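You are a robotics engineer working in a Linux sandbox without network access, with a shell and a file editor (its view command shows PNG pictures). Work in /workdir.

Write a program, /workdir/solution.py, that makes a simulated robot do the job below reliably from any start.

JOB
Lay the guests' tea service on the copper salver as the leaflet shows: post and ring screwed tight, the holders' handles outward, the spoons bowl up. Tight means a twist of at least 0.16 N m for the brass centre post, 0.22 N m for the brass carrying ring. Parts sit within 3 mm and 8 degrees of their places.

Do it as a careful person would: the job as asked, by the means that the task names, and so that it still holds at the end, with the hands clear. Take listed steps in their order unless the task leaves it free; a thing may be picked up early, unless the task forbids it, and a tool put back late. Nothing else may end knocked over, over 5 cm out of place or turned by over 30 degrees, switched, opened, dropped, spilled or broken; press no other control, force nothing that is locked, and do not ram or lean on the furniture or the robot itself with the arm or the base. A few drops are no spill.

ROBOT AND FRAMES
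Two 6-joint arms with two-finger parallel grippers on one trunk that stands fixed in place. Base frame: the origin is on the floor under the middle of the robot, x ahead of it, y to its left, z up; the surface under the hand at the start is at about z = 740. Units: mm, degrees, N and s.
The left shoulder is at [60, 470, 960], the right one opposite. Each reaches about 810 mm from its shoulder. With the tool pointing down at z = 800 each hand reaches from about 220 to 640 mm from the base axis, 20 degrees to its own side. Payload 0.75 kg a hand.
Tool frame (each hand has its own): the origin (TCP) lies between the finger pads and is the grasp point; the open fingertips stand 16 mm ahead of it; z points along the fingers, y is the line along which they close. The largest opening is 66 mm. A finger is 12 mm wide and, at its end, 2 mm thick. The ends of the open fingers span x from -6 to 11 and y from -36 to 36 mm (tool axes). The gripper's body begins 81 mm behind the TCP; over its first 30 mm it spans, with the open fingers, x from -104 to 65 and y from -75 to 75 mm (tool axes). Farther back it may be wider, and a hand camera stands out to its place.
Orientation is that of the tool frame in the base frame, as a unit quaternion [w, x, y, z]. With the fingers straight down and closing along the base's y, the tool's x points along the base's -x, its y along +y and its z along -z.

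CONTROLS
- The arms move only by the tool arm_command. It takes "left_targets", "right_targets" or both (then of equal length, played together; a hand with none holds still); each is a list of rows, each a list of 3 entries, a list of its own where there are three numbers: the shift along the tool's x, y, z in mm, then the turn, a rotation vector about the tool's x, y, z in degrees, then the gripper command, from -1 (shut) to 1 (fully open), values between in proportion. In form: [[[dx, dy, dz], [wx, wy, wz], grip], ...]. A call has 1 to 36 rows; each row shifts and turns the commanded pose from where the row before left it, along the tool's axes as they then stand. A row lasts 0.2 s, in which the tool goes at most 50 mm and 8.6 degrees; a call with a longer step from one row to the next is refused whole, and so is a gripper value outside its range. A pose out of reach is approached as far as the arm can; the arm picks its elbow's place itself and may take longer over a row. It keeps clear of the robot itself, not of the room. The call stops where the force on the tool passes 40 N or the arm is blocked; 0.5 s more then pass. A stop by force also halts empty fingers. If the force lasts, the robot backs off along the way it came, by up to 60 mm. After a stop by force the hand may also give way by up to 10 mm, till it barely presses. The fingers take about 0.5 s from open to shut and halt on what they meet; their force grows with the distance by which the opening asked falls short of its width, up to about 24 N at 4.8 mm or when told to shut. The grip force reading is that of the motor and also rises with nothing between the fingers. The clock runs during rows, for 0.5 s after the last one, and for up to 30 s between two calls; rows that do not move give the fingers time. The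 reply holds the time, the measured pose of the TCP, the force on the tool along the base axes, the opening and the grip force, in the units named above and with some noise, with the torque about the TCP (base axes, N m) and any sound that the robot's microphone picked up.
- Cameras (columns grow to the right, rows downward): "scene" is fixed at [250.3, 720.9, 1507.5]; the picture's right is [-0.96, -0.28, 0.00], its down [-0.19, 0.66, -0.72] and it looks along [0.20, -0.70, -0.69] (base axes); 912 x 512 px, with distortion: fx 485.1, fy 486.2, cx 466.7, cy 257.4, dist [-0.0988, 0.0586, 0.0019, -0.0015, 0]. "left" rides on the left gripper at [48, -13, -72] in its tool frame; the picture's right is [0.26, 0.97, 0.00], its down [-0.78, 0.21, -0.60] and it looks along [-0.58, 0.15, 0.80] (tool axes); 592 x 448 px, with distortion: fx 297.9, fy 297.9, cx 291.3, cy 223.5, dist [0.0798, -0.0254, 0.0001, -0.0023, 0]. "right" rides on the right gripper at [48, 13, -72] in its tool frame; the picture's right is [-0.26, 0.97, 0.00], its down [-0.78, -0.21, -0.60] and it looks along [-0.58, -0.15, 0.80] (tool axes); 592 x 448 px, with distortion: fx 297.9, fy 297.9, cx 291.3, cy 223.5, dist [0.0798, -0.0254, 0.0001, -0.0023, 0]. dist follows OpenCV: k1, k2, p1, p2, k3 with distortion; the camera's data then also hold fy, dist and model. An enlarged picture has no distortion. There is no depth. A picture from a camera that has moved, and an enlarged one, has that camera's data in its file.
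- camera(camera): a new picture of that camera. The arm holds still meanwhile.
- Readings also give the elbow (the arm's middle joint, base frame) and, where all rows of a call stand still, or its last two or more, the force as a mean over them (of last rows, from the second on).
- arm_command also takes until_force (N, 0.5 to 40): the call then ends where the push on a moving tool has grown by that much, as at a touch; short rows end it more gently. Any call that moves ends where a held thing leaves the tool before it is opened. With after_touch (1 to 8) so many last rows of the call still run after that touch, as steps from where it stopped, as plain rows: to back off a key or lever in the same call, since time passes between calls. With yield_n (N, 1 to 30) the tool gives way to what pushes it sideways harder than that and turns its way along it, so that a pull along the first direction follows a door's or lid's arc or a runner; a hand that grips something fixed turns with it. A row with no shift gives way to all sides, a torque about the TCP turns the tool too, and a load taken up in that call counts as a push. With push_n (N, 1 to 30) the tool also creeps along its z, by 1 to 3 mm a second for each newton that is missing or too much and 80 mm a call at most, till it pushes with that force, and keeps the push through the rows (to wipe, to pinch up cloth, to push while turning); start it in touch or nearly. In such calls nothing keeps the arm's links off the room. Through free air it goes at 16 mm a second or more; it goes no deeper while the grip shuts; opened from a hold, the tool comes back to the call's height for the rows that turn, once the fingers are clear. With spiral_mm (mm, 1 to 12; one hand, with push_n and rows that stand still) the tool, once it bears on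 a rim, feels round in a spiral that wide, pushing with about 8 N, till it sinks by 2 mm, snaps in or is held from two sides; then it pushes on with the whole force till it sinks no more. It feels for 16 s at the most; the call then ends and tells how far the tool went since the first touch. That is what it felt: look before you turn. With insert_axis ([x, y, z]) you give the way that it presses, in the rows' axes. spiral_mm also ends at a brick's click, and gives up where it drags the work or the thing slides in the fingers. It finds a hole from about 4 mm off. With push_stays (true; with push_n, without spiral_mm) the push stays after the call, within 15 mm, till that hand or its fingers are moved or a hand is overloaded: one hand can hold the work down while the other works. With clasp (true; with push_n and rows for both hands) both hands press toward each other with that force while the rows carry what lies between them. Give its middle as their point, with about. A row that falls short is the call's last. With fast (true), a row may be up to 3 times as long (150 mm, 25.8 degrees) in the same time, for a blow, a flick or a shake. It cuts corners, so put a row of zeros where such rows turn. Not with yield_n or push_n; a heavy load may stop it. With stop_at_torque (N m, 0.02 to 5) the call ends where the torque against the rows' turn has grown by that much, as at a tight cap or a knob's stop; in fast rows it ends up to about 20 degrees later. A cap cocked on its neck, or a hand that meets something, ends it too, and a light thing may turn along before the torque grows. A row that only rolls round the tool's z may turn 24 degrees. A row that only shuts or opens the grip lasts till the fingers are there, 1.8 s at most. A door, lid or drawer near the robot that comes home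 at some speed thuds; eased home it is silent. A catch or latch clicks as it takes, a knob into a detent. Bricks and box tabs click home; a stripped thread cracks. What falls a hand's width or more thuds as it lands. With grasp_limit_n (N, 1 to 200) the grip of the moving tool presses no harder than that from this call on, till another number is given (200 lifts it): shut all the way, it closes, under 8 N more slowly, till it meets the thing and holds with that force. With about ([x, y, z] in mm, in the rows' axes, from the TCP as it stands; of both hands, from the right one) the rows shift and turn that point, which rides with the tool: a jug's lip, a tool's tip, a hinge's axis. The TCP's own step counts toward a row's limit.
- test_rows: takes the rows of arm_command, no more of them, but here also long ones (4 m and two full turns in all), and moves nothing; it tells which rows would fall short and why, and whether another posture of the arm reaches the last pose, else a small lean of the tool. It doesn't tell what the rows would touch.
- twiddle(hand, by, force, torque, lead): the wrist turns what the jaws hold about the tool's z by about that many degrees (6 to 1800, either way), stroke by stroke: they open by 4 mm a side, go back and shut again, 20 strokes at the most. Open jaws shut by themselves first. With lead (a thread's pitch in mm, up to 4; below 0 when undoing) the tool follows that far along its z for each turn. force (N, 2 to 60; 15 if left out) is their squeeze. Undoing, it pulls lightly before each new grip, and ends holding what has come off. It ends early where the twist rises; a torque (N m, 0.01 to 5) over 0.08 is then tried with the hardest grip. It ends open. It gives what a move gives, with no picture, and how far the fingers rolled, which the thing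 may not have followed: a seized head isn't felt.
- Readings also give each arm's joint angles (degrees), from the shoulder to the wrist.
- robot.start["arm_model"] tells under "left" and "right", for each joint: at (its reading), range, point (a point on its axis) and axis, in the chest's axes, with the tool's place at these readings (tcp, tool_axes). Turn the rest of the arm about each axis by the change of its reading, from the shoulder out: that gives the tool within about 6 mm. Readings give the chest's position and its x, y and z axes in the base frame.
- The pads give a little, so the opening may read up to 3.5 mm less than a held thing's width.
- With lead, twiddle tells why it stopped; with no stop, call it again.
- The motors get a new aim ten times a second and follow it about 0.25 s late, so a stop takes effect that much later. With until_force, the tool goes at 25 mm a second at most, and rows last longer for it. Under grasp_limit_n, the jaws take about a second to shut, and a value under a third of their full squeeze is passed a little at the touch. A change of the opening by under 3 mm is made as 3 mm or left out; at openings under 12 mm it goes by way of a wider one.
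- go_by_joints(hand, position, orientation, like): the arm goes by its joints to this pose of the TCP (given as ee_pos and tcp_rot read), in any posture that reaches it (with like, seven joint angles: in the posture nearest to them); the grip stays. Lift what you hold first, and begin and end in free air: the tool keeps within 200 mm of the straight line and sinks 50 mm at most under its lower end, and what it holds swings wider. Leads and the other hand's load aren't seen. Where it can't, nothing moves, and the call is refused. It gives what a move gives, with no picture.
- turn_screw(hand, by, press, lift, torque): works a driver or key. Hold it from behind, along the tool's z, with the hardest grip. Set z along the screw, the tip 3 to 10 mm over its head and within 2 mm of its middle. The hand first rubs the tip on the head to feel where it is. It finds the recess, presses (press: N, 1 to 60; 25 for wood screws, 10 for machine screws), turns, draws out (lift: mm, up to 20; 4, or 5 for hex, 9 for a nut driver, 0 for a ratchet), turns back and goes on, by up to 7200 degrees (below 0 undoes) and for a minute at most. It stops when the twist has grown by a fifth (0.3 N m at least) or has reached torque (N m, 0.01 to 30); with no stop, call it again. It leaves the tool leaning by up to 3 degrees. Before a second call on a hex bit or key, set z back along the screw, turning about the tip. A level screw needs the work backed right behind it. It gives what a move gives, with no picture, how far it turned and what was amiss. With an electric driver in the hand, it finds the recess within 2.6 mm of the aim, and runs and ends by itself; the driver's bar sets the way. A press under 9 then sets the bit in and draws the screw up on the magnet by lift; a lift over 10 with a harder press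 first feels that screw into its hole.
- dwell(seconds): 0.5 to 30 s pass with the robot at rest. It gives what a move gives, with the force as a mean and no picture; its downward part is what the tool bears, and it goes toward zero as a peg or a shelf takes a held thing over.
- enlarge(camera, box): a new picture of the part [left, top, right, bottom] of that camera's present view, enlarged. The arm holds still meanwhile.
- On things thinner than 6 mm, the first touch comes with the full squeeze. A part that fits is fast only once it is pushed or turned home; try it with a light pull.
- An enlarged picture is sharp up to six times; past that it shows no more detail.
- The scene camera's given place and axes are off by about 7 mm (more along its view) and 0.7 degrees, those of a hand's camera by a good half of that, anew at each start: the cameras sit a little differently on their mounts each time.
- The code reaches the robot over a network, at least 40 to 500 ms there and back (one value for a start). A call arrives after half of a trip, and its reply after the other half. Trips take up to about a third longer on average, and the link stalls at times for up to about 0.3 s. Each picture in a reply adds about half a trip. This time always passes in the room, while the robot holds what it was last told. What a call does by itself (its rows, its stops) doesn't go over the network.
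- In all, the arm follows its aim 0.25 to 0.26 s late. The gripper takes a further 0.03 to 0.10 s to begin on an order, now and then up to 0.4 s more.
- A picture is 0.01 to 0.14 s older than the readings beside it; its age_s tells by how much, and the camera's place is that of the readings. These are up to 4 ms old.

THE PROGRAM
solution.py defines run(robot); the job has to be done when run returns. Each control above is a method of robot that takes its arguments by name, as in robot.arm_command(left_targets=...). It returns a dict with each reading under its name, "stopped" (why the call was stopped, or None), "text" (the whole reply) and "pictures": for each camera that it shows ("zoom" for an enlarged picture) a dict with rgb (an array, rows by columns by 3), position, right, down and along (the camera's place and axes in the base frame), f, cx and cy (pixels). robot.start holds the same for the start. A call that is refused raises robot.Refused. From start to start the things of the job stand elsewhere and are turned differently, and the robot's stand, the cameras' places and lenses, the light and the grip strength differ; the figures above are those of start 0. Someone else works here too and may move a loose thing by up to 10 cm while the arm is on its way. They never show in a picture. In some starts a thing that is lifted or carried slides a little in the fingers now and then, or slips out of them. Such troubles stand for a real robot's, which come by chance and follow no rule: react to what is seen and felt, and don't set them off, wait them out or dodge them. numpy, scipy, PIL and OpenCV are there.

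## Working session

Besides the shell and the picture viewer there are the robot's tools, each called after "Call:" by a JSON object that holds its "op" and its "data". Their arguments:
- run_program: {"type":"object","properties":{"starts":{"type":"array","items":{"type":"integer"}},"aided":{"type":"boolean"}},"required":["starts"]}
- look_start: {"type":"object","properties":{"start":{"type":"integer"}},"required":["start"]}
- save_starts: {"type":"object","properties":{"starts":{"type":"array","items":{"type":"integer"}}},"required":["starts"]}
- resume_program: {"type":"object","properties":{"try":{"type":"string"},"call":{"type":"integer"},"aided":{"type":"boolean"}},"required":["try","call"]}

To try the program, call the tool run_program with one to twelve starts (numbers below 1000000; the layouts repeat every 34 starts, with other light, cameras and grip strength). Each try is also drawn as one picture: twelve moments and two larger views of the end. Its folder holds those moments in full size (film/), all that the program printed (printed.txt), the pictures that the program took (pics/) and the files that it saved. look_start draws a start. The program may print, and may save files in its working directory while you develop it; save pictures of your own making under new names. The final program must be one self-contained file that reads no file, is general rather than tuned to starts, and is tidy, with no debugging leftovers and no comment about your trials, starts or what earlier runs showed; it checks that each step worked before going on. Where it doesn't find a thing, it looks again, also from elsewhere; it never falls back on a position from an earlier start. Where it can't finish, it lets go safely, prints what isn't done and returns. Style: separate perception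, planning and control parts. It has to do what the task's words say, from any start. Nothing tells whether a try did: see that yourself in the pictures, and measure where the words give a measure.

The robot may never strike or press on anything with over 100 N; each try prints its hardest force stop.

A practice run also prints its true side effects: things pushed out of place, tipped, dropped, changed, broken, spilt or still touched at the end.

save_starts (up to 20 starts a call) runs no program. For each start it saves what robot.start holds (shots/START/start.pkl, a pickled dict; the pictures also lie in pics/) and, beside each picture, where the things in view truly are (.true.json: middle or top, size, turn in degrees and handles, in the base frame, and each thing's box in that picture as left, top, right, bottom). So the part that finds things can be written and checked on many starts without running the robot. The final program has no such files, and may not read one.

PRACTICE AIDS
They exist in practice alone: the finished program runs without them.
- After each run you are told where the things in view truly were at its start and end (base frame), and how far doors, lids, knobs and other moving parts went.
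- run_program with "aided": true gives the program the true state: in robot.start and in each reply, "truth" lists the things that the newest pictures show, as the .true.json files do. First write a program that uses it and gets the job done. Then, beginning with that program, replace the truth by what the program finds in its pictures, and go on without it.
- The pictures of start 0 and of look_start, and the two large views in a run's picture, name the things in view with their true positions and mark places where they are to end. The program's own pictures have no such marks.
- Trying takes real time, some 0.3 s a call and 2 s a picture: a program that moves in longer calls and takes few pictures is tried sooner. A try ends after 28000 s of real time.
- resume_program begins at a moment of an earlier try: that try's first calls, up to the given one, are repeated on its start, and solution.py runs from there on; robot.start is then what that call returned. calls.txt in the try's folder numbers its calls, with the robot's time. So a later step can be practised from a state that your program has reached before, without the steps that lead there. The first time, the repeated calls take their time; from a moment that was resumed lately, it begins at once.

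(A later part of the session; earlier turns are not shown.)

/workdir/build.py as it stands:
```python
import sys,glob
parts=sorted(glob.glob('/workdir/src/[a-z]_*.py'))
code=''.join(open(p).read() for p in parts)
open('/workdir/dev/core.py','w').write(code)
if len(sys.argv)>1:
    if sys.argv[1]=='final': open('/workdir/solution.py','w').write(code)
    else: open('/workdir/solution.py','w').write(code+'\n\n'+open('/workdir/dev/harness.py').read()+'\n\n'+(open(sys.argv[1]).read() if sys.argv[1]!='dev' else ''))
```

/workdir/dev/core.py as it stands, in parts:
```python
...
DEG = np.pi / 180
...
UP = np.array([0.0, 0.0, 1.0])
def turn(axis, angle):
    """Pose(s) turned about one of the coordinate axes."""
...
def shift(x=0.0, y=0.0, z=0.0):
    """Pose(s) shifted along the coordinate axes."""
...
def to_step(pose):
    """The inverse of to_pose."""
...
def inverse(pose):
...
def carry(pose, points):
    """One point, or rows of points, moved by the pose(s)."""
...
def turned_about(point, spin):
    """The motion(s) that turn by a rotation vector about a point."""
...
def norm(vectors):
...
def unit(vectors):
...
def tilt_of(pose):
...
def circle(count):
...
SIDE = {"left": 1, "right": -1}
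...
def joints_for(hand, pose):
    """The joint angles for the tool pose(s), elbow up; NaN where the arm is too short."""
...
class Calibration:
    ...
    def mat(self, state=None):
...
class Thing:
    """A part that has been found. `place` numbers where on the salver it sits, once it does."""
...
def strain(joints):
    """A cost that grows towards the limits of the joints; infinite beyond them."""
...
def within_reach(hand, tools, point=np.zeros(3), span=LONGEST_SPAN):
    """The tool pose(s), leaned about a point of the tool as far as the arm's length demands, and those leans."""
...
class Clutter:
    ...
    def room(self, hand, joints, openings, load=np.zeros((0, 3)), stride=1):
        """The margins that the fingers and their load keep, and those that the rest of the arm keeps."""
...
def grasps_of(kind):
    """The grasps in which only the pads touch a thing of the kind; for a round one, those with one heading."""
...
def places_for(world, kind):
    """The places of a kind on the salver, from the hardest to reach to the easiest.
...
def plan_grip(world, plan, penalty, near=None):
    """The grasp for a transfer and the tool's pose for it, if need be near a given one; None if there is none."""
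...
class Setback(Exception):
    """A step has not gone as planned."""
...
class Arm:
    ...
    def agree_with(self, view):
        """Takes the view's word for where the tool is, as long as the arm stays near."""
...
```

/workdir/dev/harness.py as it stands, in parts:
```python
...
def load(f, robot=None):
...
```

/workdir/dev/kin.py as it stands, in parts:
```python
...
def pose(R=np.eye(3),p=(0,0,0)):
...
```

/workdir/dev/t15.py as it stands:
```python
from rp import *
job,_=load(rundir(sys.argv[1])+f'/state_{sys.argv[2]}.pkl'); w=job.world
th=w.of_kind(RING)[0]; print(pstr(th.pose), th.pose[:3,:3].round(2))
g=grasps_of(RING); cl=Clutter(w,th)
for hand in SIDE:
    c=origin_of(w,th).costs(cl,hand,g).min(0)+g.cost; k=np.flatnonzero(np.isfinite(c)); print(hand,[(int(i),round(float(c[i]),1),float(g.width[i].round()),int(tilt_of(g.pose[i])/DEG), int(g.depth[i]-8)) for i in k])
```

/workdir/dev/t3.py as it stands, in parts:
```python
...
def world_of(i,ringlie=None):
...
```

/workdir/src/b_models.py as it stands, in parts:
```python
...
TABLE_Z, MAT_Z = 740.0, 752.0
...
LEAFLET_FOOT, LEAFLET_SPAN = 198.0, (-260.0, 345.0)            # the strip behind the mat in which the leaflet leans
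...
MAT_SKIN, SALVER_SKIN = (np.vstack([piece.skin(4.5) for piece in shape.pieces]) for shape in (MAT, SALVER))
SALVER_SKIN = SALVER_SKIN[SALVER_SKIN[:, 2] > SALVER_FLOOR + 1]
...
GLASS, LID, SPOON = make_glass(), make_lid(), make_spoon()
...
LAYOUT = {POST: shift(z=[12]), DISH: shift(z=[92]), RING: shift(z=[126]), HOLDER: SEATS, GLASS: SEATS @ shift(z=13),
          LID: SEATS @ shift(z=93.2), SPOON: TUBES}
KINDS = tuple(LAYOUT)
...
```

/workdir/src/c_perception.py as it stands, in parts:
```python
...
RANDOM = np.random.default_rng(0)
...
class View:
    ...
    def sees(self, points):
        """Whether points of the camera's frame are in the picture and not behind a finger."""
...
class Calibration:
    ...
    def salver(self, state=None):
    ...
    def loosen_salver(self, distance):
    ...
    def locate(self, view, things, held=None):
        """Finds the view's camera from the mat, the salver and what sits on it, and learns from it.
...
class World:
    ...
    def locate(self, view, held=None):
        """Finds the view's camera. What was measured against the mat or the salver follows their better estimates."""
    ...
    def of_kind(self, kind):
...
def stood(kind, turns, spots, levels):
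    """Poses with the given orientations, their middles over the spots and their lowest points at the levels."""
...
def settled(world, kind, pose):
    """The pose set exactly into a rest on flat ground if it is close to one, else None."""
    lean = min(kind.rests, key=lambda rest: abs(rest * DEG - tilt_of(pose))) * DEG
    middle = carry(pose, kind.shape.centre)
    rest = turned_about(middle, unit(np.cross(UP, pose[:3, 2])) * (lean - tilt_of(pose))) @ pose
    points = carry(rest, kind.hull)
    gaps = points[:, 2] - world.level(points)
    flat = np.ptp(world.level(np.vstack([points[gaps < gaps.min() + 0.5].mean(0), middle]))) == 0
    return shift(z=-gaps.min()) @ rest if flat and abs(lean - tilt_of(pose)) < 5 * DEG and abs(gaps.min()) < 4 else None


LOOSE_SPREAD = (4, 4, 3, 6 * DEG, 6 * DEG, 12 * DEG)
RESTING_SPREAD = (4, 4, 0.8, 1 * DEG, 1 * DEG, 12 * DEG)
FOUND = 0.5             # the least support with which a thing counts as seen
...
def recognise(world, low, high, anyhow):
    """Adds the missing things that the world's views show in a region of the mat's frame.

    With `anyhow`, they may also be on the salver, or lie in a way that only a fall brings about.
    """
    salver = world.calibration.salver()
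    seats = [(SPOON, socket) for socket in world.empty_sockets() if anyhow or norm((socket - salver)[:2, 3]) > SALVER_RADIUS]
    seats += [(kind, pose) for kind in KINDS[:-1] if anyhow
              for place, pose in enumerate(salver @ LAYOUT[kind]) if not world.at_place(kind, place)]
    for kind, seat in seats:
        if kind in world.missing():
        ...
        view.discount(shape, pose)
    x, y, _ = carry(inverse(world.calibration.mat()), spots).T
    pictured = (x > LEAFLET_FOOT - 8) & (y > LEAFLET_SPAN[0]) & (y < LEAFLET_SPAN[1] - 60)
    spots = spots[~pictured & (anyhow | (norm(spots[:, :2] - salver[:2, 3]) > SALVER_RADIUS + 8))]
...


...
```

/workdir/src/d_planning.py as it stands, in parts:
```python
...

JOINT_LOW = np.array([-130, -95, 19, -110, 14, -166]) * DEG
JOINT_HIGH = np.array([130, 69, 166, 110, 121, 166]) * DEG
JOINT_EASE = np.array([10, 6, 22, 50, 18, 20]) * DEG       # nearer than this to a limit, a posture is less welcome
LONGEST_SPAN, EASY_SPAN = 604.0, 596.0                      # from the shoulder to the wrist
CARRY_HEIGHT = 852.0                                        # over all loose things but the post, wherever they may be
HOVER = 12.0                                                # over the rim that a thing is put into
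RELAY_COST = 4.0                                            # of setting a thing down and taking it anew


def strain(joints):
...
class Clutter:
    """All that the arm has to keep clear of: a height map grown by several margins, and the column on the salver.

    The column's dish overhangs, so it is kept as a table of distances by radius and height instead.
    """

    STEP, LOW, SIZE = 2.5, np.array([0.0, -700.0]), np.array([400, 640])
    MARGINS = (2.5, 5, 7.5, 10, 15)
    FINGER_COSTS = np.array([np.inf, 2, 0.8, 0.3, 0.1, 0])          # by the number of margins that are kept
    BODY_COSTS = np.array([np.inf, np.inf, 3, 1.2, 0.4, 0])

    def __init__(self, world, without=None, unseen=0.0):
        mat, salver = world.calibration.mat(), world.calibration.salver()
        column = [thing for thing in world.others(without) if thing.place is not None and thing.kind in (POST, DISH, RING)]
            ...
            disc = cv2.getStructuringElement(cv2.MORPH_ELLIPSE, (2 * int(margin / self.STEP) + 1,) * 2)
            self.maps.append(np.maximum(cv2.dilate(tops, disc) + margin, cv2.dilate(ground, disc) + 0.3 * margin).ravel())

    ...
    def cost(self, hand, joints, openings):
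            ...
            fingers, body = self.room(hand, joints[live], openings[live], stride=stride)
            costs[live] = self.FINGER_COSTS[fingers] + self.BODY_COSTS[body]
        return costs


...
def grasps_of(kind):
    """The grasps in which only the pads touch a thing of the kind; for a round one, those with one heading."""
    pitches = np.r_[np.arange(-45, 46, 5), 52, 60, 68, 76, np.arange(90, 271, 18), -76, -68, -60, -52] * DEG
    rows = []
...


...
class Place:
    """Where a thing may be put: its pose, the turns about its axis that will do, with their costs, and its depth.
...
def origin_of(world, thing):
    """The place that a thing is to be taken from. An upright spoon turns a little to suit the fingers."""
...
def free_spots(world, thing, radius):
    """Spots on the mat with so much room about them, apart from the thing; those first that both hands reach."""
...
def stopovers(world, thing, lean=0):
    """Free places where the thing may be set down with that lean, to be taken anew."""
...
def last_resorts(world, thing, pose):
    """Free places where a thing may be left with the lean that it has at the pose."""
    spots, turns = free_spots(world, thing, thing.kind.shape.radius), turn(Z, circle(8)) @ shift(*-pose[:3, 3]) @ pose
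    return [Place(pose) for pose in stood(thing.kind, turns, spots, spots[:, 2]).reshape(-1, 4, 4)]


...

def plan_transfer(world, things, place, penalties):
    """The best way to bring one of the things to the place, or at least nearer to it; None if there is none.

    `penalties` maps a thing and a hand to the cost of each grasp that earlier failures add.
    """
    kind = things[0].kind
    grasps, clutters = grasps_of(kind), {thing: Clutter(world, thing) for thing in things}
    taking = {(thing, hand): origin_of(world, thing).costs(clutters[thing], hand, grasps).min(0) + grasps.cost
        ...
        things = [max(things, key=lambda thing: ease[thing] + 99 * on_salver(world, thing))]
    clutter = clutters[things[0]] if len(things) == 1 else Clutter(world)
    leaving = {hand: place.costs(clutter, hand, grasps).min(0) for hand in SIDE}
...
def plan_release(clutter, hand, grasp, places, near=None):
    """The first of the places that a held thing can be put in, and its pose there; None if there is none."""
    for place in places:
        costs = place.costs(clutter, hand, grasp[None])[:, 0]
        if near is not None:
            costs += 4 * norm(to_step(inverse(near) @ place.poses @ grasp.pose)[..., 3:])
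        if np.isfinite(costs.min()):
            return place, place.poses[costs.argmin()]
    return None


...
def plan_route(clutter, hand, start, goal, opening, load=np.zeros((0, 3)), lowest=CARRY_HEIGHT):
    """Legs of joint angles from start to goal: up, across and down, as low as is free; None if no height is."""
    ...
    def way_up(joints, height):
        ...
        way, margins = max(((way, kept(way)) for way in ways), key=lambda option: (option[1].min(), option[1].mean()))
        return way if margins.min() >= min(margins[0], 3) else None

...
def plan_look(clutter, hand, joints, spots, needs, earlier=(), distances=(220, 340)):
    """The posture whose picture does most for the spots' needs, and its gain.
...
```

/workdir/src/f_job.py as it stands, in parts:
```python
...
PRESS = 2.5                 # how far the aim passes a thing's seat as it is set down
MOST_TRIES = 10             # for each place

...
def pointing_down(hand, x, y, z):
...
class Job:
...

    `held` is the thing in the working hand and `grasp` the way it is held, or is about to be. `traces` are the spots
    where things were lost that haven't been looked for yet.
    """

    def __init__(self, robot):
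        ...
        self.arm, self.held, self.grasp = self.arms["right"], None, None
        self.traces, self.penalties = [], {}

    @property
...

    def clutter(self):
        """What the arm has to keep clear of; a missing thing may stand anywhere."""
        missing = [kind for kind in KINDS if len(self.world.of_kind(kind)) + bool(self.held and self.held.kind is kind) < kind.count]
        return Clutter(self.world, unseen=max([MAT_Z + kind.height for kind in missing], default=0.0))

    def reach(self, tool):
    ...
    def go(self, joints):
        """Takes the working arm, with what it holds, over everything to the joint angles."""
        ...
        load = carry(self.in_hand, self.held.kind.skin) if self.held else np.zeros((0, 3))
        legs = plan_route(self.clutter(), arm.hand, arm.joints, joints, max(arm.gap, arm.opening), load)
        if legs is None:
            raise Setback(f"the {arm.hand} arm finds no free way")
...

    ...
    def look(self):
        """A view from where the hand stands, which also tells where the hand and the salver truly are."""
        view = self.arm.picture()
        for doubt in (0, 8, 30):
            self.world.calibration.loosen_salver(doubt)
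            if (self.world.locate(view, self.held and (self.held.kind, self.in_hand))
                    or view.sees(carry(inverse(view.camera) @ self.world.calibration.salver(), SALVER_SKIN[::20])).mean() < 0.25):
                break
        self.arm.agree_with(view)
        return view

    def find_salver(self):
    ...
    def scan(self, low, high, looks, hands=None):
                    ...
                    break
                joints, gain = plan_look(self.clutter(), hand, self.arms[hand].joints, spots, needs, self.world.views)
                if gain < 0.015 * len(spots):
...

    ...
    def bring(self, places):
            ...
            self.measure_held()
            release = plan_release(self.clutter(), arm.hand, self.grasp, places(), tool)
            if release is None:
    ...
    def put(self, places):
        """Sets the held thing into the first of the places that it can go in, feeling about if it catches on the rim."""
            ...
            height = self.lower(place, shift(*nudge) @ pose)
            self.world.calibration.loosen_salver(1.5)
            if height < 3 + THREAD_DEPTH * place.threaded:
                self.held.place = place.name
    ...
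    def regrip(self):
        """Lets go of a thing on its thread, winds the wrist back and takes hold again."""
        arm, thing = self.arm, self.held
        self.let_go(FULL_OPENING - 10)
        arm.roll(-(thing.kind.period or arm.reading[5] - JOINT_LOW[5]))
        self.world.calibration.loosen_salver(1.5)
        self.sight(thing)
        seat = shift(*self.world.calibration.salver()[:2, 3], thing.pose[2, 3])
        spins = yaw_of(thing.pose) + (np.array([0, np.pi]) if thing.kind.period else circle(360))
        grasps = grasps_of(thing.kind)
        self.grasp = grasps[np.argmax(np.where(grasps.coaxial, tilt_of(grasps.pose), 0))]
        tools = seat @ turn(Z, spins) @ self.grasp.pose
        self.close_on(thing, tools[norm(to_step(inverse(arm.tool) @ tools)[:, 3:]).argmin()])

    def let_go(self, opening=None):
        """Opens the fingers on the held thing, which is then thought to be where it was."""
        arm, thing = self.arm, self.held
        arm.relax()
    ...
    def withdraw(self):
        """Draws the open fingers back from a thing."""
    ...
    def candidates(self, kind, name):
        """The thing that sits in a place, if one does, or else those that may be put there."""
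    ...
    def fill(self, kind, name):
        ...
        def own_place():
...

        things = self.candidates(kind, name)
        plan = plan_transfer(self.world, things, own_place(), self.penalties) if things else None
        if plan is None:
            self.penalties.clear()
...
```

```bash
cd /workdir; python3 - <<'E'
p='src/c_perception.py'; s=open(p).read()
s=s.replace("(y < LEAFLET_SPAN[1] - 60)","(y < LEAFLET_SPAN[1] - 75)")
s=s.replace('''    rest = turned_about(middle, unit(np.cross(UP, pose[:3, 2])) * (lean - tilt_of(pose))) @ pose
''','''    rest = turned_about(middle, unit(np.cross(UP, pose[:3, 2])) * (lean - tilt_of(pose))) @ pose
    if kind.period == np.pi and np.sin(lean) > 0.5:
        rest = rest @ turn(Z, -np.arctan(rest[2, 0] / rest[2, 1]))
''')
s=s.replace("if flat and abs(lean - tilt_of(pose)) < 5 * DEG and abs(gaps.min()) < 4 else None","if flat and abs(lean - tilt_of(pose)) < 5 * DEG and abs(gaps.min()) < 4 else None")
s=s.replace('''RESTING_SPREAD = (4, 4, 0.8, 1 * DEG, 1 * DEG, 12 * DEG)''','''RESTING_SPREAD = (4, 4, 0.4, 0.4 * DEG, 0.4 * DEG, 12 * DEG)''')
open(p,'w').write(s)

p='src/d_planning.py'; s=open(p).read()
s=s.replace('''    The column's dish overhangs, so it is kept as a table of distances by radius and height instead.
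    """
''','''    The column's dish overhangs, so it is kept as a table of distances by radius and height instead. `close` is the
    cost of going very close to things.
    """
''')
s=s.replace('''    MARGINS = (2.5, 5, 7.5, 10, 15)
    FINGER_COSTS = np.array([np.inf, 2, 0.8, 0.3, 0.1, 0])          # by the number of margins that are kept
    BODY_COSTS = np.array([np.inf, np.inf, 3, 1.2, 0.4, 0])

    def __init__(self, world, without=None, unseen=0.0):
''','''    MARGINS = (0, 2.5, 5, 7.5, 10, 15)

    def __init__(self, world, without=None, unseen=0.0, close=CLOSE_COST):
        self.finger_costs = np.array([np.inf, close, 2, 0.8, 0.3, 0.1, 0])          # by the number of margins that are kept
        self.body_costs = np.array([np.inf, np.inf, close, 3, 1.2, 0.4, 0])
''')
s=s.replace("cv2.dilate(ground, disc) + 0.3 * margin).ravel())","cv2.dilate(ground, disc) + 0.4 * margin - 1.2).ravel())")
s=s.replace("costs[live] = self.FINGER_COSTS[fingers] + self.BODY_COSTS[body]","costs[live] = self.finger_costs[fingers] + self.body_costs[body]")
s=s.replace("RELAY_COST = 4.0                                            # of setting a thing down and taking it anew\n","RELAY_COST = 4.0                                            # of setting a thing down and taking it anew\nCLOSE_COST = 8.0                                            # of a pose that leaves next to no room\n")
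s=s.replace("margins.min() >= min(margins[0], 3)","margins.min() >= min(margins[0], 4)")
s=s.replace('''def plan_transfer(world, things, place, penalties):''','''def plan_transfer(world, things, place, penalties, close):''')
s=s.replace('''    `penalties` maps a thing and a hand to the cost of each grasp that earlier failures add.
''','''    `penalties` maps a thing and a hand to the cost of each grasp that earlier failures add; `close` is as for Clutter.
''')
s=s.replace("{thing: Clutter(world, thing) for thing in things}","{thing: Clutter(world, thing, close=close) for thing in things}")
s=s.replace("clutter = clutters[things[0]] if len(things) == 1 else Clutter(world)","clutter = clutters[things[0]] if len(things) == 1 else Clutter(world, close=close)")
s=s.replace('''    """Free places where a thing may be left with the lean that it has at the pose."""
    spots, turns = free_spots(world, thing, thing.kind.shape.radius), turn(Z, circle(8)) @ shift(*-pose[:3, 3]) @ pose
    return [Place(pose) for pose in stood(thing.kind, turns, spots, spots[:, 2]).reshape(-1, 4, 4)]
''','''    """The place that a held thing came from, and free places where it may be left with the lean that it has at the pose."""
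    spots, turns = free_spots(world, thing, thing.kind.shape.radius), turn(Z, circle(8)) @ shift(*-pose[:3, 3]) @ pose
    return [origin_of(world, thing)] + [Place(pose) for pose in stood(thing.kind, turns, spots, spots[:, 2]).reshape(-1, 4, 4)]
''')
s=s.replace('''    for place in places:
        costs = place.costs(clutter, hand, grasp[None])[:, 0]
        if near is not None:
            costs += 4 * norm(to_step(inverse(near) @ place.poses @ grasp.pose)[..., 3:])
        if np.isfinite(costs.min()):
            return place, place.poses[costs.argmin()]
    return None
''','''    for place in places:
        costs = place.costs(clutter, hand, grasp[None])[:, 0]
        if near is not None:
            costs += 4 * norm(to_step(inverse(near) @ place.poses @ grasp.pose)[..., 3:])
        if np.isfinite(costs.min()):
            return place, place.poses[costs.argmin()]
    return None
''')
open(p,'w').write(s)

p='src/f_job.py'; s=open(p).read()
s=s.replace('''    def clutter(self):
        """What the arm has to keep clear of; a missing thing may stand anywhere."""
        missing = [kind for kind in KINDS if len(self.world.of_kind(kind)) + bool(self.held and self.held.kind is kind) < kind.count]
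        return Clutter(self.world, unseen=max([MAT_Z + kind.height for kind in missing], default=0.0))
''','''    def unseen(self):
        """The height up to which there may be things that haven't been found."""
        missing = [kind for kind in KINDS if len(self.world.of_kind(kind)) + bool(self.held and self.held.kind is kind) < kind.count]
        return max([MAT_Z + kind.height for kind in missing] + [COLUMN_TOP * self.astray])
''')
s=s.replace('''        legs = plan_route(self.clutter(), arm.hand, arm.joints, joints, max(arm.gap, arm.opening), load)
''','''        legs = plan_route(Clutter(self.world), arm.hand, arm.joints, joints, max(arm.gap, arm.opening), load,
                          max(CARRY_HEIGHT, self.unseen() + 15))
''')
s=s.replace("joints, gain = plan_look(self.clutter(), hand, self.arms[hand].joints, spots, needs, self.world.views)","joints, gain = plan_look(Clutter(self.world, unseen=self.unseen()), hand, self.arms[hand].joints, spots, needs,\n                                         self.world.views)")
s=s.replace("release = plan_release(self.clutter(), arm.hand","release = plan_release(Clutter(self.world), arm.hand")
s=s.replace('''        for doubt in (0, 8, 30):
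            self.world.calibration.loosen_salver(doubt)
            if (self.world.locate(view, self.held and (self.held.kind, self.in_hand))
                    or view.sees(carry(inverse(view.camera) @ self.world.calibration.salver(), SALVER_SKIN[::20])).mean() < 0.25):
                break
        self.arm.agree_with(view)
        return view
''','''        if not self.world.locate(view, self.held and (self.held.kind, self.in_hand)) and view.salver_due > 100:
            self.astray = True
            raise Setback("the salver isn't where it was")
        self.arm.agree_with(view)
        return view

    def overview(self):
        """Looks for the salver from high up."""
        x, y = self.world.calibration.salver()[:2, 3] + RANDOM.normal(size=2) * 20
        self.go(pointing_down(self.arm.hand, max(x - 220, 250), y + 60 * SIDE[self.arm.hand] - 30, 1050))
        self.astray = False
        self.look()
''')
s=s.replace('''        arm, thing = self.arm, self.held
        if thing and arm.gap <= 1:
            self.traces.append(carry(arm.tool @ self.in_hand, thing.kind.shape.centre))
            self.held = None
        elif thing:
            if thing.place is None:
                self.put(lambda: stopovers(self.world, thing) + last_resorts(self.world, thing, arm.tool @ self.in_hand))
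            self.let_go()
        if self.grasp:
            self.withdraw()
''','''        arm, thing = self.arm, self.held
        if thing and arm.gap <= 1:
            self.traces.append(carry(arm.tool @ self.in_hand, thing.kind.shape.centre))
            self.held = None
        elif thing:
            if thing.place is None:
                if self.astray:
                    self.overview()
                self.put(lambda: stopovers(self.world, thing) + last_resorts(self.world, thing, arm.tool @ self.in_hand))
            self.let_go()
        if self.grasp:
            self.withdraw()
        if self.astray:
            self.overview()
''')
s=s.replace("        self.traces, self.penalties = [], {}\n","        self.traces, self.penalties, self.astray = [], {}, False\n")
s=s.replace('''    where things were lost that haven't been looked for yet.
''','''    where things were lost that haven't been looked for yet, and `astray` tells that the salver has been lost.
''')
s=s.replace('''        things = self.candidates(kind, name)
        plan = plan_transfer(self.world, things, own_place(), self.penalties) if things else None
''','''        things, plan = self.candidates(kind, name), None
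        for close in (np.inf, CLOSE_COST) * bool(things):
            plan = plan or plan_transfer(self.world, things, own_place(), self.penalties, close)
''')
s=s.replace('''            self.world.calibration.loosen_salver(1.5)
            if height < 3''','''            self.world.calibration.loosen_salver(1.5 * (place.name is not None))
            if height < 3''')
s=s.replace("MOST_TRIES = 10 ","COLUMN_TOP = 935.0          # of the post with the ring on it\nMOST_TRIES = 10 ")
open(p,'w').write(s)
E
python3 build.py; cd dev; cat t3.py; python3 t15.py 026_start0 330
```

```text
# offline planning feasibility from truth layouts
from dbg import *
import os; os.chdir('/workdir'); from lay import truth
def world_of(i,ringlie=None):
    T=truth(i); w=World(); c=[t for t in T if 'salver' in t['name']][0]['centre']; w.calibration.state[32:34]=c[:2]; M=w.calibration.mat(); rng=np.random.default_rng(i)
    for t in T:
        n=t['name'].split()[-1]; k={'holder':HOLDER,'glass':GLASS,'lid':LID,'dish':DISH}.get(n)
        if k is None: continue
        yaw=t['yaw']*DEG; R=turn(Z,yaw)
        if t['tilt']>60: R=turn(Z,yaw+np.pi/2*(1 if i%2 else -1))@turn(X,t['tilt']*DEG)
        elif t['tilt']>3:
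            d=carry(inverse(M),np.array(t['centre'],float)); out=np.array([-1.,0,0]) if d[0]<-135 else np.array([0,np.sign(d[1]),0])
            R=turned_about(np.zeros(3),np.cross(UP,out)*t['tilt']*DEG)@R
        P=shift(*(np.array(t['centre'])-carry(R,k.shape.centre)))@R
        w.things.append(Thing(k,P))
    w.things+=[Thing(LID,M@shift(139,-318)) for _ in range(4-len(w.of_kind(LID)))]
    w.things+=[Thing(SPOON,s@turn(Z,np.pi/2)) for s in M@STANDS]+[Thing(POST,M@shift(73,-205))]
    if i%2: R=stood(RING,turn(Z,[rng.uniform(0,6.3)])@turn(X,99*DEG),carry(M,[[-4,-190.,0]]),np.array([MAT_Z]))[0,0]
    else: R=M@shift(-4,-205)@turn(Z,rng.uniform(0,3))
    w.things.append(Thing(RING,R)); return w
if __name__=='__main__':
  for k in KINDS: t=time.time(); print(k.name,len(grasps_of(k).width),round(time.time()-t,1),end='; ')
  print()
  for i in map(int,sys.argv[1:]):
    w=world_of(i); o=f'{i} {w.calibration.state[32:34]}: '; t0=time.time()
    for k in KINDS:
        o+=' |'+k.name[:3]
        for n in [p.name for p in places_for(w,k)]:
            for att in range(4):
                pl=[p for p in places_for(w,k) if p.name==n][0]
                P=plan_transfer(w,[t for t in w.of_kind(k) if t.place is None],pl,{})
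                if P is None: o+=f' {n}:NONE'; break
                gi,tool=plan_grip(w,P,0); g=grasps_of(k)[gi]; cl=Clutter(w,P.thing)
                r=plan_release(cl,P.hand,g,[P.via or pl]); P.thing.pose=r[1]
                a=joints_for(P.hand,within_reach(P.hand,shift(z=50)@tool)[0]); b=joints_for(P.hand,within_reach(P.hand,shift(z=r[0].depth+HOVER)@r[1]@g.pose)[0])
                rt=plan_route(cl,P.hand,a,b,g.width,carry(inverse(g.pose),k.skin))
                o+=f" {n}{P.hand[0].upper()}{'~' if P.via else ''}{P.cost:.1f}(w{g.width:.0f},{180-tilt_of(g.pose)/DEG:.0f}°)"+('' if rt else 'NOROUTE')
                if P.via is None: P.thing.place=n; break
    print(o,round(time.time()-t0),'s',flush=True)
[348.1 -86.8 762. ] t99.1 y60 [[ 0.5   0.17  0.85]
 [ 0.86 -0.02 -0.51]
 [-0.07  0.99 -0.16]]
left [(328, 18.9, 40.0, 35, 3), (329, 18.6, 40.0, 53, 3)]
right [(254, 18.4, 40.0, 71, 3), (255, 18.2, 40.0, 89, 3), (283, 18.2, 40.0, 90, 3), (284, 18.4, 40.0, 72, 3), (328, 18.8, 40.0, 35, 3), (329, 18.6, 40.0, 53, 3), (330, 18.4, 40.0, 71, 3), (354, 18.0, 40.0, 135, 3), (355, 18.0, 40.0, 127, 3), (356, 18.0, 40.0, 120, 3), (357, 18.1, 40.0, 112, 3), (358, 18.1, 40.0, 104, 3), (359, 18.2, 40.0, 90, 3)]
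```

```bash
cd /workdir/dev; sed -i 's/P=plan_transfer(w,\[t for t in w.of_kind(k) if t.place is None\],pl,{})/th=[t for t in w.of_kind(k) if t.place is None]; P=plan_transfer(w,th,pl,{},np.inf) or plan_transfer(w,th,pl,{},CLOSE_COST)/' t3.py; (timeout 570 python3 t3.py 15 24 23 25 3 5 13 20 > /tmp/a.txt 2>&1 &  timeout 570 python3 t3.py 11 19 12 4 21 2 1 18 > /tmp/b.txt 2>&1; wait); cat /tmp/a.txt /tmp/b.txt
```

```text
post 36 0.0; dish 23 0.0; ring 374 0.2; holder 1796 1.5; glass 47 0.0; lid 67 0.0; spoon 210 0.1; 
15 [535. 170.]:  |pos 0R~4.4(w28,35°) 0L0.0(w28,0°) |dis 0L0.3(w18,15°) |rin 0L~7.7(w40,52°) 0L0.1(w7,0°) |hol 0L6.1(w3,35°) 3L1.2(w56,35°) 1L0.5(w56,15°) 2L0.4(w56,10°) |gla 0L2.3(w57,20°) 3L0.4(w57,10°) 1L0.3(w57,10°) 2L1.2(w42,60°) |lid 0L0.6(w13,25°) 3R0.7(w13,52°) 1R~4.1(w13,5°) 1L0.0(w13,5°) 2R0.8(w13,52°) |spo 0R~11.3(w5,52°) 0L1.7(w5,5°) 1L6.7(w5,52°) 3R~8.2(w5,52°) 3L2.8(w5,20°) 2:NONE 37 s
24 [535. 170.]:  |pos 0R~4.4(w28,35°) 0L0.0(w28,0°) |dis 0L0.2(w18,5°) |rin 0R~4.3(w7,20°) 0L0.1(w7,0°) |hol 0L6.1(w3,35°) 3L2.6(w3,35°) 1L0.5(w56,15°) 2L0.4(w56,10°) |gla 0L2.3(w57,20°) 3L0.4(w57,10°) 1L0.0(w57,0°) 2L0.3(w57,10°) |lid 0L0.5(w13,35°) 3R0.7(w13,52°) 1R~4.1(w13,10°) 1L0.0(w13,5°) 2R0.8(w13,52°) |spo 0R~11.3(w5,52°) 0L1.7(w5,5°) 1L6.7(w5,52°) 3R~8.2(w5,52°) 3L2.8(w5,20°) 2:NONE 29 s
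23 [435.  20.]:  |pos 0R6.9(w28,5°) |dis 0R0.3(w18,15°) |rin 0R~19.5(w40,45°) 0L4.1(w7,5°) |hol 0L4.8(w3,30°) 3L~4.8(w56,40°) 3R0.3(w56,15°) 2L0.6(w56,10°) 1L0.6(w56,15°) |gla 0L1.7(w42,52°) 3L2.3(w57,20°) 2L0.0(w57,0°) 1L0.0(w57,0°) |lid 0R0.3(w13,30°) 3R0.0(w13,0°) 2R0.0(w13,0°) 1R0.6(w13,45°) |spo 0R~7.4(w5,30°) 0L1.7(w5,10°) 1R2.0(w5,20°) 3R1.4(w5,15°) 2R1.0(w5,5°) 44 s
25 [435.  20.]:  |pos 0R6.9(w28,5°) |dis 0R0.3(w18,15°) |rin 0R~6.3(w40,60°) 0R~8.4(w7,20°) 0L4.1(w7,5°) |hol 0L4.8(w3,30°) 3L~4.8(w56,40°) 3R0.3(w56,15°) 2L0.6(w56,10°) 1L0.6(w56,15°) |gla 0L1.7(w42,52°) 3L2.3(w57,20°) 2L0.0(w57,0°) 1L0.0(w57,0°) |lid 0R0.3(w13,30°) 3R0.0(w13,0°) 2R0.0(w13,0°) 1R0.6(w13,45°) |spo 0R~7.4(w5,30°) 0L1.7(w5,10°) 1R2.0(w5,20°) 3R1.4(w5,15°) 2R1.0(w5,5°) 52 s
3 [485. 220.]:  |pos 0L~6.1(w28,25°) 0L1.8(w28,0°) |dis 0L0.1(w18,0°) |rin 0L~15.8(w40,108°) 0R~6.8(w40,52°) 0L0.0(w7,0°) |hol 0L0.7(w56,10°) 3L0.6(w56,10°) 1L0.6(w56,10°) 2L0.4(w56,10°) |gla 0L0.0(w57,0°) 3L0.0(w57,0°) 1L0.0(w57,0°) 2L1.2(w57,35°) |lid 0L0.3(w13,25°) 3R0.7(w13,52°) 1L2.7(w13,52°) 2R2.1(w13,60°) |spo 0L6.1(w5,52°) 1L4.3(w5,52°) 3R~6.3(w5,45°) 3L1.4(w5,5°) 2L2.4(w5,35°) 34 s
5 [385.  70.]:  |pos 0R~4.0(w28,0°) 0L0.0(w28,0°) |dis 0L0.4(w18,20°) |rin 0R~11.3(w40,68°) 0L0.0(w7,0°) |hol 0L0.8(w56,10°) 3L1.6(w56,15°) 2L0.4(w56,10°) 1L0.6(w56,15°) |gla 0L0.0(w57,0°) 3L0.0(w57,0°) 2L0.0(w57,0°) 1L~10.7(w42,108°) 1L1.2(w42,60°) |lid 0R0.4(w13,30°) 3R0.0(w13,0°) 2R0.1(w13,10°) 1R1.0(w13,45°) |spo 0L2.1(w5,40°) 1R2.6(w5,25°) 3R1.4(w5,20°) 2R1.0(w5,5°) 34 s
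13 [385. 170.]:  |pos 0R~4.0(w28,5°) 0L0.0(w28,0°) |dis 0L0.1(w18,0°) |rin 0R~11.8(w40,68°) 0L0.0(w7,0°) |hol 0L0.8(w56,15°) 3L0.5(w56,30°) 1L0.6(w56,20°) 2L0.4(w56,10°) |gla 0L0.0(w57,0°) 3L0.0(w57,0°) 1L1.2(w42,68°) 2L~14.0(w42,76°) 2L0.0(w57,0°) |lid 0L0.3(w13,30°) 3R0.3(w13,20°) 1L0.9(w13,45°) 2R0.4(w13,35°) |spo 0L1.6(w5,40°) 1L1.6(w5,20°) 3R2.0(w5,40°) 2R1.4(w5,15°) 32 s
20 [385.  70.]:  |pos 0R~4.0(w28,0°) 0L0.0(w28,0°) |dis 0L0.3(w18,15°) |rin 0R~4.0(w7,0°) 0L0.0(w7,0°) |hol 0L0.8(w56,10°) 3L1.6(w56,15°) 2L0.4(w56,10°) 1L0.6(w56,15°) |gla 0L0.0(w57,0°) 3L0.0(w57,0°) 2L0.0(w57,0°) 1L0.3(w57,5°) |lid 0R0.4(w13,30°) 3R0.0(w13,0°) 2R0.1(w13,10°) 1R1.0(w13,45°) |spo 0L2.1(w5,40°) 1R2.6(w5,25°) 3R1.4(w5,20°) 2R1.0(w5,5°) 27 s
post 36 0.0; dish 23 0.0; ring 374 0.2; holder 1796 1.5; glass 47 0.0; lid 67 0.0; spoon 210 0.1; 
Traceback (most recent call last):
  File "/workdir/dev/t3.py", line 31, in <module>
    th=[t for t in w.of_kind(k) if t.place is None]; P=plan_transfer(w,th,pl,{},np.inf) or plan_transfer(w,th,pl,{},CLOSE_COST)
                                                       ~~~~~~~~~~~~~^^^^^^^^^^^^^^^^^^^
  File "/workdir/dev/core.py", line 1457, in plan_transfer
    kind = things[0].kind
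           ~~~~~~^^^
IndexError: list index out of range
```

```bash
cd /workdir/dev; cat > t16.py <<'E'
from t3 import *
i=int(sys.argv[1]); w=world_of(i); S=w.calibration.salver(); M=w.calibration.mat()
w.things=[t for t in w.things if t.kind is SPOON]
for k in KINDS[:-1]:
    for n,p in enumerate(S@LAYOUT[k]): t=Thing(k,p); t.place=n; w.things.append(t)
g=grasps_of(SPOON)
def desc(c):
    j=c.argmin(); return f'{c[j]:.1f}(p{180-tilt_of(g.pose[j])/DEG:.0f},n{np.isfinite(c).sum()})' if np.isfinite(c[j]) else '-'
for t in w.of_kind(SPOON):
    print('stand',t.pose[:2,3],[h[0]+desc(origin_of(w,t).costs(Clutter(w,t),h,g).min(0)+g.cost) for h in SIDE])
for pl in places_for(w,SPOON):
    print('tube',pl.name,pl.pose[:2,3],[h[0]+desc(pl.costs(Clutter(w),h,g).min(0)+g.cost) for h in SIDE])
for n in [p.name for p in places_for(w,SPOON)]:
  for att in range(3):
    pl=[p for p in places_for(w,SPOON) if p.name==n][0]; th=[t for t in w.of_kind(SPOON) if t.place is None]
    P=plan_transfer(w,th,pl,{},np.inf) or plan_transfer(w,th,pl,{},CLOSE_COST)
    if P is None:
        t=th[0]; print('NONE',t.pose[:2,3],[h[0]+desc(origin_of(w,t).costs(Clutter(w,t),h,g).min(0)+g.cost) for h in SIDE],[h[0]+desc(pl.costs(Clutter(w,t),h,g).min(0)+g.cost) for h in SIDE]); break
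    gi,tool=plan_grip(w,P,0); r=plan_release(Clutter(w,P.thing),P.hand,g[gi],[P.via or pl]); print(n,P.hand,P.thing.pose[:2,3],'->',r[1][:2,3],round(P.cost,1)); P.thing.pose=r[1]
    if P.via is None: P.thing.place=n; break
E
python3 t16.py 15; python3 t16.py 11
```

```text
stand [679.6  35. ] ['l5.4(p52,n2)', 'r-']
stand [679.6  -7. ] ['l-', 'r-']
stand [679.6 -49. ] ['l-', 'r5.5(p52,n18)']
stand [679.6 -91. ] ['l-', 'r1.0(p52,n52)']
tube 0 [601.47 236.47] ['l1.1(p10,n162)', 'r-']
tube 1 [468.53 236.47] ['l1.0(p5,n162)', 'r-']
tube 3 [601.47 103.53] ['l3.0(p20,n24)', 'r-']
tube 2 [468.53 103.53] ['l1.0(p5,n162)', 'r1.6(p40,n92)']
0 right [679.6 -49. ] -> [468.53 103.53] 11.2
0 left [468.53 103.53] -> [601.47 236.47] 1.4
1 left [679.6  35. ] -> [468.53 236.47] 6.7
3 right [679.6 -91. ] -> [468.53 103.53] 8.6
3 left [468.53 103.53] -> [601.47 103.53] 3.3
NONE [679.6  -7. ] ['l-', 'r-'] ['l1.0(p5,n162)', 'r1.6(p40,n92)']
stand [629.6  35. ] ['l1.5(p40,n14)', 'r12.7(p60,n3)']
stand [629.6  -7. ] ['l5.7(p60,n15)', 'r5.0(p52,n23)']
stand [629.6 -49. ] ['l13.6(p60,n3)', 'r2.4(p52,n62)']
stand [629.6 -91. ] ['l-', 'r0.6(p45,n86)']
tube 0 [551.47 236.47] ['l1.0(p5,n162)', 'r-']
tube 1 [418.53 236.47] ['l1.0(p5,n162)', 'r-']
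tube 3 [551.47 103.53] ['l1.3(p15,n70)', 'r-']
tube 2 [418.53 103.53] ['l1.0(p5,n162)', 'r1.5(p30,n108)']
0 left [629.6  -7. ] -> [551.47 236.47] 7.0
1 left [629.6 -49. ] -> [418.53 236.47] 7.2
3 left [629.6  35. ] -> [418.53 103.53] 7.1
3 left [418.53 103.53] -> [551.47 103.53] 1.6
2 right [629.6 -91. ] -> [418.53 103.53] 1.8
```

```bash
cd /workdir/dev; cat > t17.py <<'E'
from t3 import *
i=int(sys.argv[1]); w=world_of(i); S=w.calibration.salver(); M=w.calibration.mat()
w.things=[w.of_kind(SPOON)[int(sys.argv[2])]]; t=w.things[0]
for k in KINDS[:-1]:
    for n,p in enumerate(S@LAYOUT[k]): u=Thing(k,p); u.place=n; w.things.append(u)
g=grasps_of(SPOON); cl=Clutter(w,t); o=origin_of(w,t)
for hand in SIDE:
    tools=(o.poses[:,None]@g.pose); st,lean=within_reach(hand,tools); q=joints_for(hand,st); s=strain(q)
    ok=(lean<2*DEG)&(tools[...,2,2]<0.1)
    print(hand,ok.sum(),(ok&np.isfinite(s)).sum())
    idx=np.argwhere(ok); rows=[]
    for a,b in idx:
        f,bd=cl.room(hand,q[a,b][None],g.opening[b][None]); z=tools[a,b,:3,2]
        rows.append((round(float(s[a,b]),1),int(f[0]),int(bd[0]),int(np.arccos(-z[2])/DEG),int(np.arctan2(z[1],z[0])/DEG),round(float(tools[a,b,2,0]),1),int(g.width[b]),(q[a,b]/DEG).round().astype(int).tolist()))
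    for r in sorted(set(map(str,rows)))[:14]: print('  ',r)
E
python3 t17.py 15 1
```

```text
left 73 0
   (inf, 6, 0, 59, -30, 0.9, 19, [-40, 70, 31, 25, 21, 152])
   (inf, 6, 0, 59, -30, 0.9, 4, [-40, 72, 27, 23, 23, 154])
   (inf, 6, 0, 59, -30, 0.9, 4, [-40, 76, 20, 20, 25, 157])
   (inf, 6, 0, 59, -44, -0.9, 19, [-35, 71, 28, -22, 23, 25])
   (inf, 6, 0, 59, -44, -0.9, 4, [-35, 74, 22, -20, 25, 23])
   (inf, 6, 0, 59, -44, -0.9, 4, [-36, 76, 20, -20, 23, 23])
   (inf, 6, 0, 59, -45, 0.9, 19, [-35, 70, 31, -24, 21, -152])
   (inf, 6, 0, 59, -45, 0.9, 4, [-35, 72, 27, -22, 23, -154])
   (inf, 6, 0, 59, -45, 0.9, 4, [-35, 76, 20, -20, 25, -157])
   (inf, 6, 0, 67, -15, 0.9, 4, [-44, 78, 20, 61, 30, 111])
   (inf, 6, 0, 67, -30, 0.9, 19, [-40, 68, 41, 71, 10, 106])
   (inf, 6, 0, 67, -30, 0.9, 4, [-40, 69, 38, 63, 11, 113])
   (inf, 6, 0, 67, -30, 0.9, 4, [-40, 72, 34, 55, 11, 122])
   (inf, 6, 0, 67, -45, 0.9, 19, [-35, 68, 41, -71, 10, -106])
right 94 8
   (1.0, 6, 6, 59, 29, -0.9, 19, [39, 67, 37, -25, 18, 29])
   (1.0, 6, 6, 59, 29, 0.9, 19, [39, 66, 39, -28, 17, -149])
   (1.0, 6, 6, 59, 44, -0.9, 19, [34, 67, 36, 29, 19, -33])
   (1.0, 6, 6, 59, 44, 0.9, 19, [34, 67, 39, 32, 18, 144])
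   (1.3, 6, 6, 59, 30, 0.9, 4, [39, 68, 36, -26, 18, -151])
   (1.3, 6, 6, 59, 45, 0.9, 4, [34, 68, 36, 30, 19, 146])
   (1.4, 6, 6, 59, 30, -0.9, 4, [39, 68, 34, -23, 20, 26])
   (1.5, 6, 6, 59, 45, -0.9, 4, [34, 69, 33, 27, 21, -31])
   (inf, 6, 0, 89, 14, 1.0, 19, [45, 78, 36, -126, 38, -48])
   (inf, 6, 0, 89, 15, 1.0, 4, [44, 80, 33, -124, 36, -50])
   (inf, 6, 0, 89, 15, 1.0, 4, [44, 82, 27, -121, 35, -54])
   (inf, 6, 0, 89, 29, 1.0, 19, [39, 72, 49, -162, 32, -15])
   (inf, 6, 0, 89, 30, 1.0, 4, [39, 73, 47, -162, 31, -16])
   (inf, 6, 0, 89, 30, 1.0, 4, [39, 75, 43, -161, 29, -17])
```

```bash
cd /workdir/dev; python3 - <<'E'
import pickle
d=pickle.load(open('/workdir/shots/15/start.pkl','rb')); print([j['range'] for j in d['arm_model']['right']['joints']] if 'joints' in d['arm_model']['right'] else d['arm_model']['right'])
E
cat >> t17.py <<'E'
ok=np.argwhere(ok&np.isfinite(s))
for a,b in ok[:8]:
    T=tools[a,b]; out=[]
    for sb,rise,ml in ((0,0,2),(0,40,3),(0,52,5),(.5,0,4),(1,0,8)):
        st,lean=within_reach('right',shift(z=rise)@T@shift(z=-sb*g.back[b])); q=joints_for('right',st); out.append(f'{lean/DEG:.0f} {(q/DEG)[1:5].round().astype(int)} {[int(x[0]) for x in cl.room("right",q[None],g.opening[b][None])]}')
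    print(g.width[b],g.back[b].round(),out)
E
python3 t17.py 15 1 | tail -8
```

```text
{'at': [40.35, 6.03, 0.0, 85.28, -0.05, 89.5, 39.99], 'range': [[-175.0, 175.0], [-104.0, 70.0], [0.0, 0.0], [2.0, 178.0], [-175.0, 175.0], [-105.0, 126.0], [-175.0, 175.0]], 'point': [[60.0, -470.0, -48.0], [60.0, -470.0, 0.0], [60.0, -470.0, 0.0], [129.2, -411.2, 292.1], [281.5, -281.8, 287.5], [357.7, -217.0, 285.2], [356.7, -218.1, 180.5]], 'axis': [[0.0, 0.0, 1.0], [-0.6475, 0.7621, 0.0], [0.0, 0.0, 0.0], [-0.6475, 0.7621, 0.0], [0.7619, 0.6473, -0.0228], [-0.6475, 0.7621, -0.0008], [-0.0102, -0.0097, -0.9999]], 'slides': [False, False, False, False, False, False, False], 'tcp': [355.8, -219.0, 85.5], 'tool_axes': [[-0.9999, -0.0055, 0.0095], [-0.0056, 0.9999, -0.0097], [-0.0094, -0.0097, -0.9999]]}
4.8 40.0 ['0 [ 68  34 -23  20] [6, 6]', '0 [ 65  33 -19  24] [6, 6]', '0 [ 64  32 -18  25] [6, 6]', '0 [ 61  47 -32  15] [6, 6]', '0 [ 55  56 -43  12] [6, 6]']
4.8 40.0 ['0 [ 68  36 -26  18] [6, 6]', '0 [ 64  36 -21  22] [6, 6]', '0 [ 63  35 -20  23] [6, 6]', '0 [ 61  48 -36  14] [6, 6]', '0 [ 55  58 -47  11] [6, 6]']
4.8 40.0 ['0 [69 33 27 21] [6, 6]', '0 [65 32 23 25] [6, 6]', '0 [65 31 21 26] [6, 6]', '0 [61 46 37 16] [6, 6]', '0 [56 56 47 14] [6, 6]']
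4.8 40.0 ['0 [68 36 30 19] [6, 6]', '0 [64 35 25 23] [6, 6]', '0 [63 35 23 24] [6, 6]', '0 [61 48 40 15] [6, 6]', '0 [55 57 51 13] [6, 6]']
19.0 40.0 ['0 [ 67  37 -25  18] [6, 6]', '0 [ 63  36 -21  22] [6, 6]', '0 [ 63  35 -20  24] [6, 6]', '0 [ 60  49 -35  14] [6, 6]', '0 [ 55  58 -46  11] [6, 6]']
19.0 40.0 ['0 [ 66  39 -28  17] [6, 6]', '0 [ 63  39 -23  20] [6, 6]', '0 [ 62  38 -21  22] [6, 6]', '0 [ 60  50 -38  13] [6, 6]', '0 [ 54  59 -50  11] [6, 6]']
19.0 40.0 ['0 [67 36 29 19] [6, 6]', '0 [64 35 24 23] [6, 6]', '0 [63 35 23 25] [6, 6]', '0 [60 48 39 15] [6, 6]', '0 [55 57 50 13] [6, 6]']
19.0 40.0 ['0 [67 39 32 18] [6, 6]', '0 [63 38 26 22] [6, 6]', '0 [62 38 25 23] [6, 6]', '0 [60 50 43 14] [6, 6]', '0 [55 59 54 12] [6, 6]']
```

```bash
cd /workdir; sed -i 's/JOINT_LOW = np.array(\[-130, -95, 19, -110, 14, -166\])/JOINT_LOW = np.array([-130, -95, 19, -110, 9, -166])/; s/JOINT_EASE = np.array(\[10, 6, 22, 50, 18, 20\])/JOINT_EASE = np.array([10, 6, 22, 50, 23, 20])/' src/d_planning.py; sed -i 's/np.arange(-45, 46, 5), 52, 60, 68, 76, np.arange(90, 271, 18), -76, -68, -60, -52\]/np.arange(-60, 61, 5), 68, 76, np.arange(90, 271, 18), -76, -68]/' src/d_planning.py; python3 build.py dev; cd dev; python3 t16.py 15
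```

```text
stand [679.6  35. ] ['l9.3(p50,n2)', 'r-']
stand [679.6  -7. ] ['l-', 'r13.5(p60,n2)']
stand [679.6 -49. ] ['l-', 'r5.1(p55,n23)']
stand [679.6 -91. ] ['l-', 'r1.0(p55,n62)']
tube 0 [601.47 236.47] ['l1.1(p10,n174)', 'r-']
tube 1 [468.53 236.47] ['l1.0(p5,n174)', 'r-']
tube 3 [601.47 103.53] ['l3.0(p20,n24)', 'r-']
tube 2 [468.53 103.53] ['l1.0(p5,n174)', 'r1.6(p40,n104)']
0 left [679.6  35. ] -> [601.47 236.47] 10.0
1 right [679.6 -49. ] -> [468.53 103.53] 10.6
1 left [468.53 103.53] -> [468.53 236.47] 1.4
3 right [679.6  -7. ] -> [468.53 103.53] 12.0
3 left [468.53 103.53] -> [601.47 103.53] 3.2
2 right [679.6 -91. ] -> [468.53 103.53] 2.3
```

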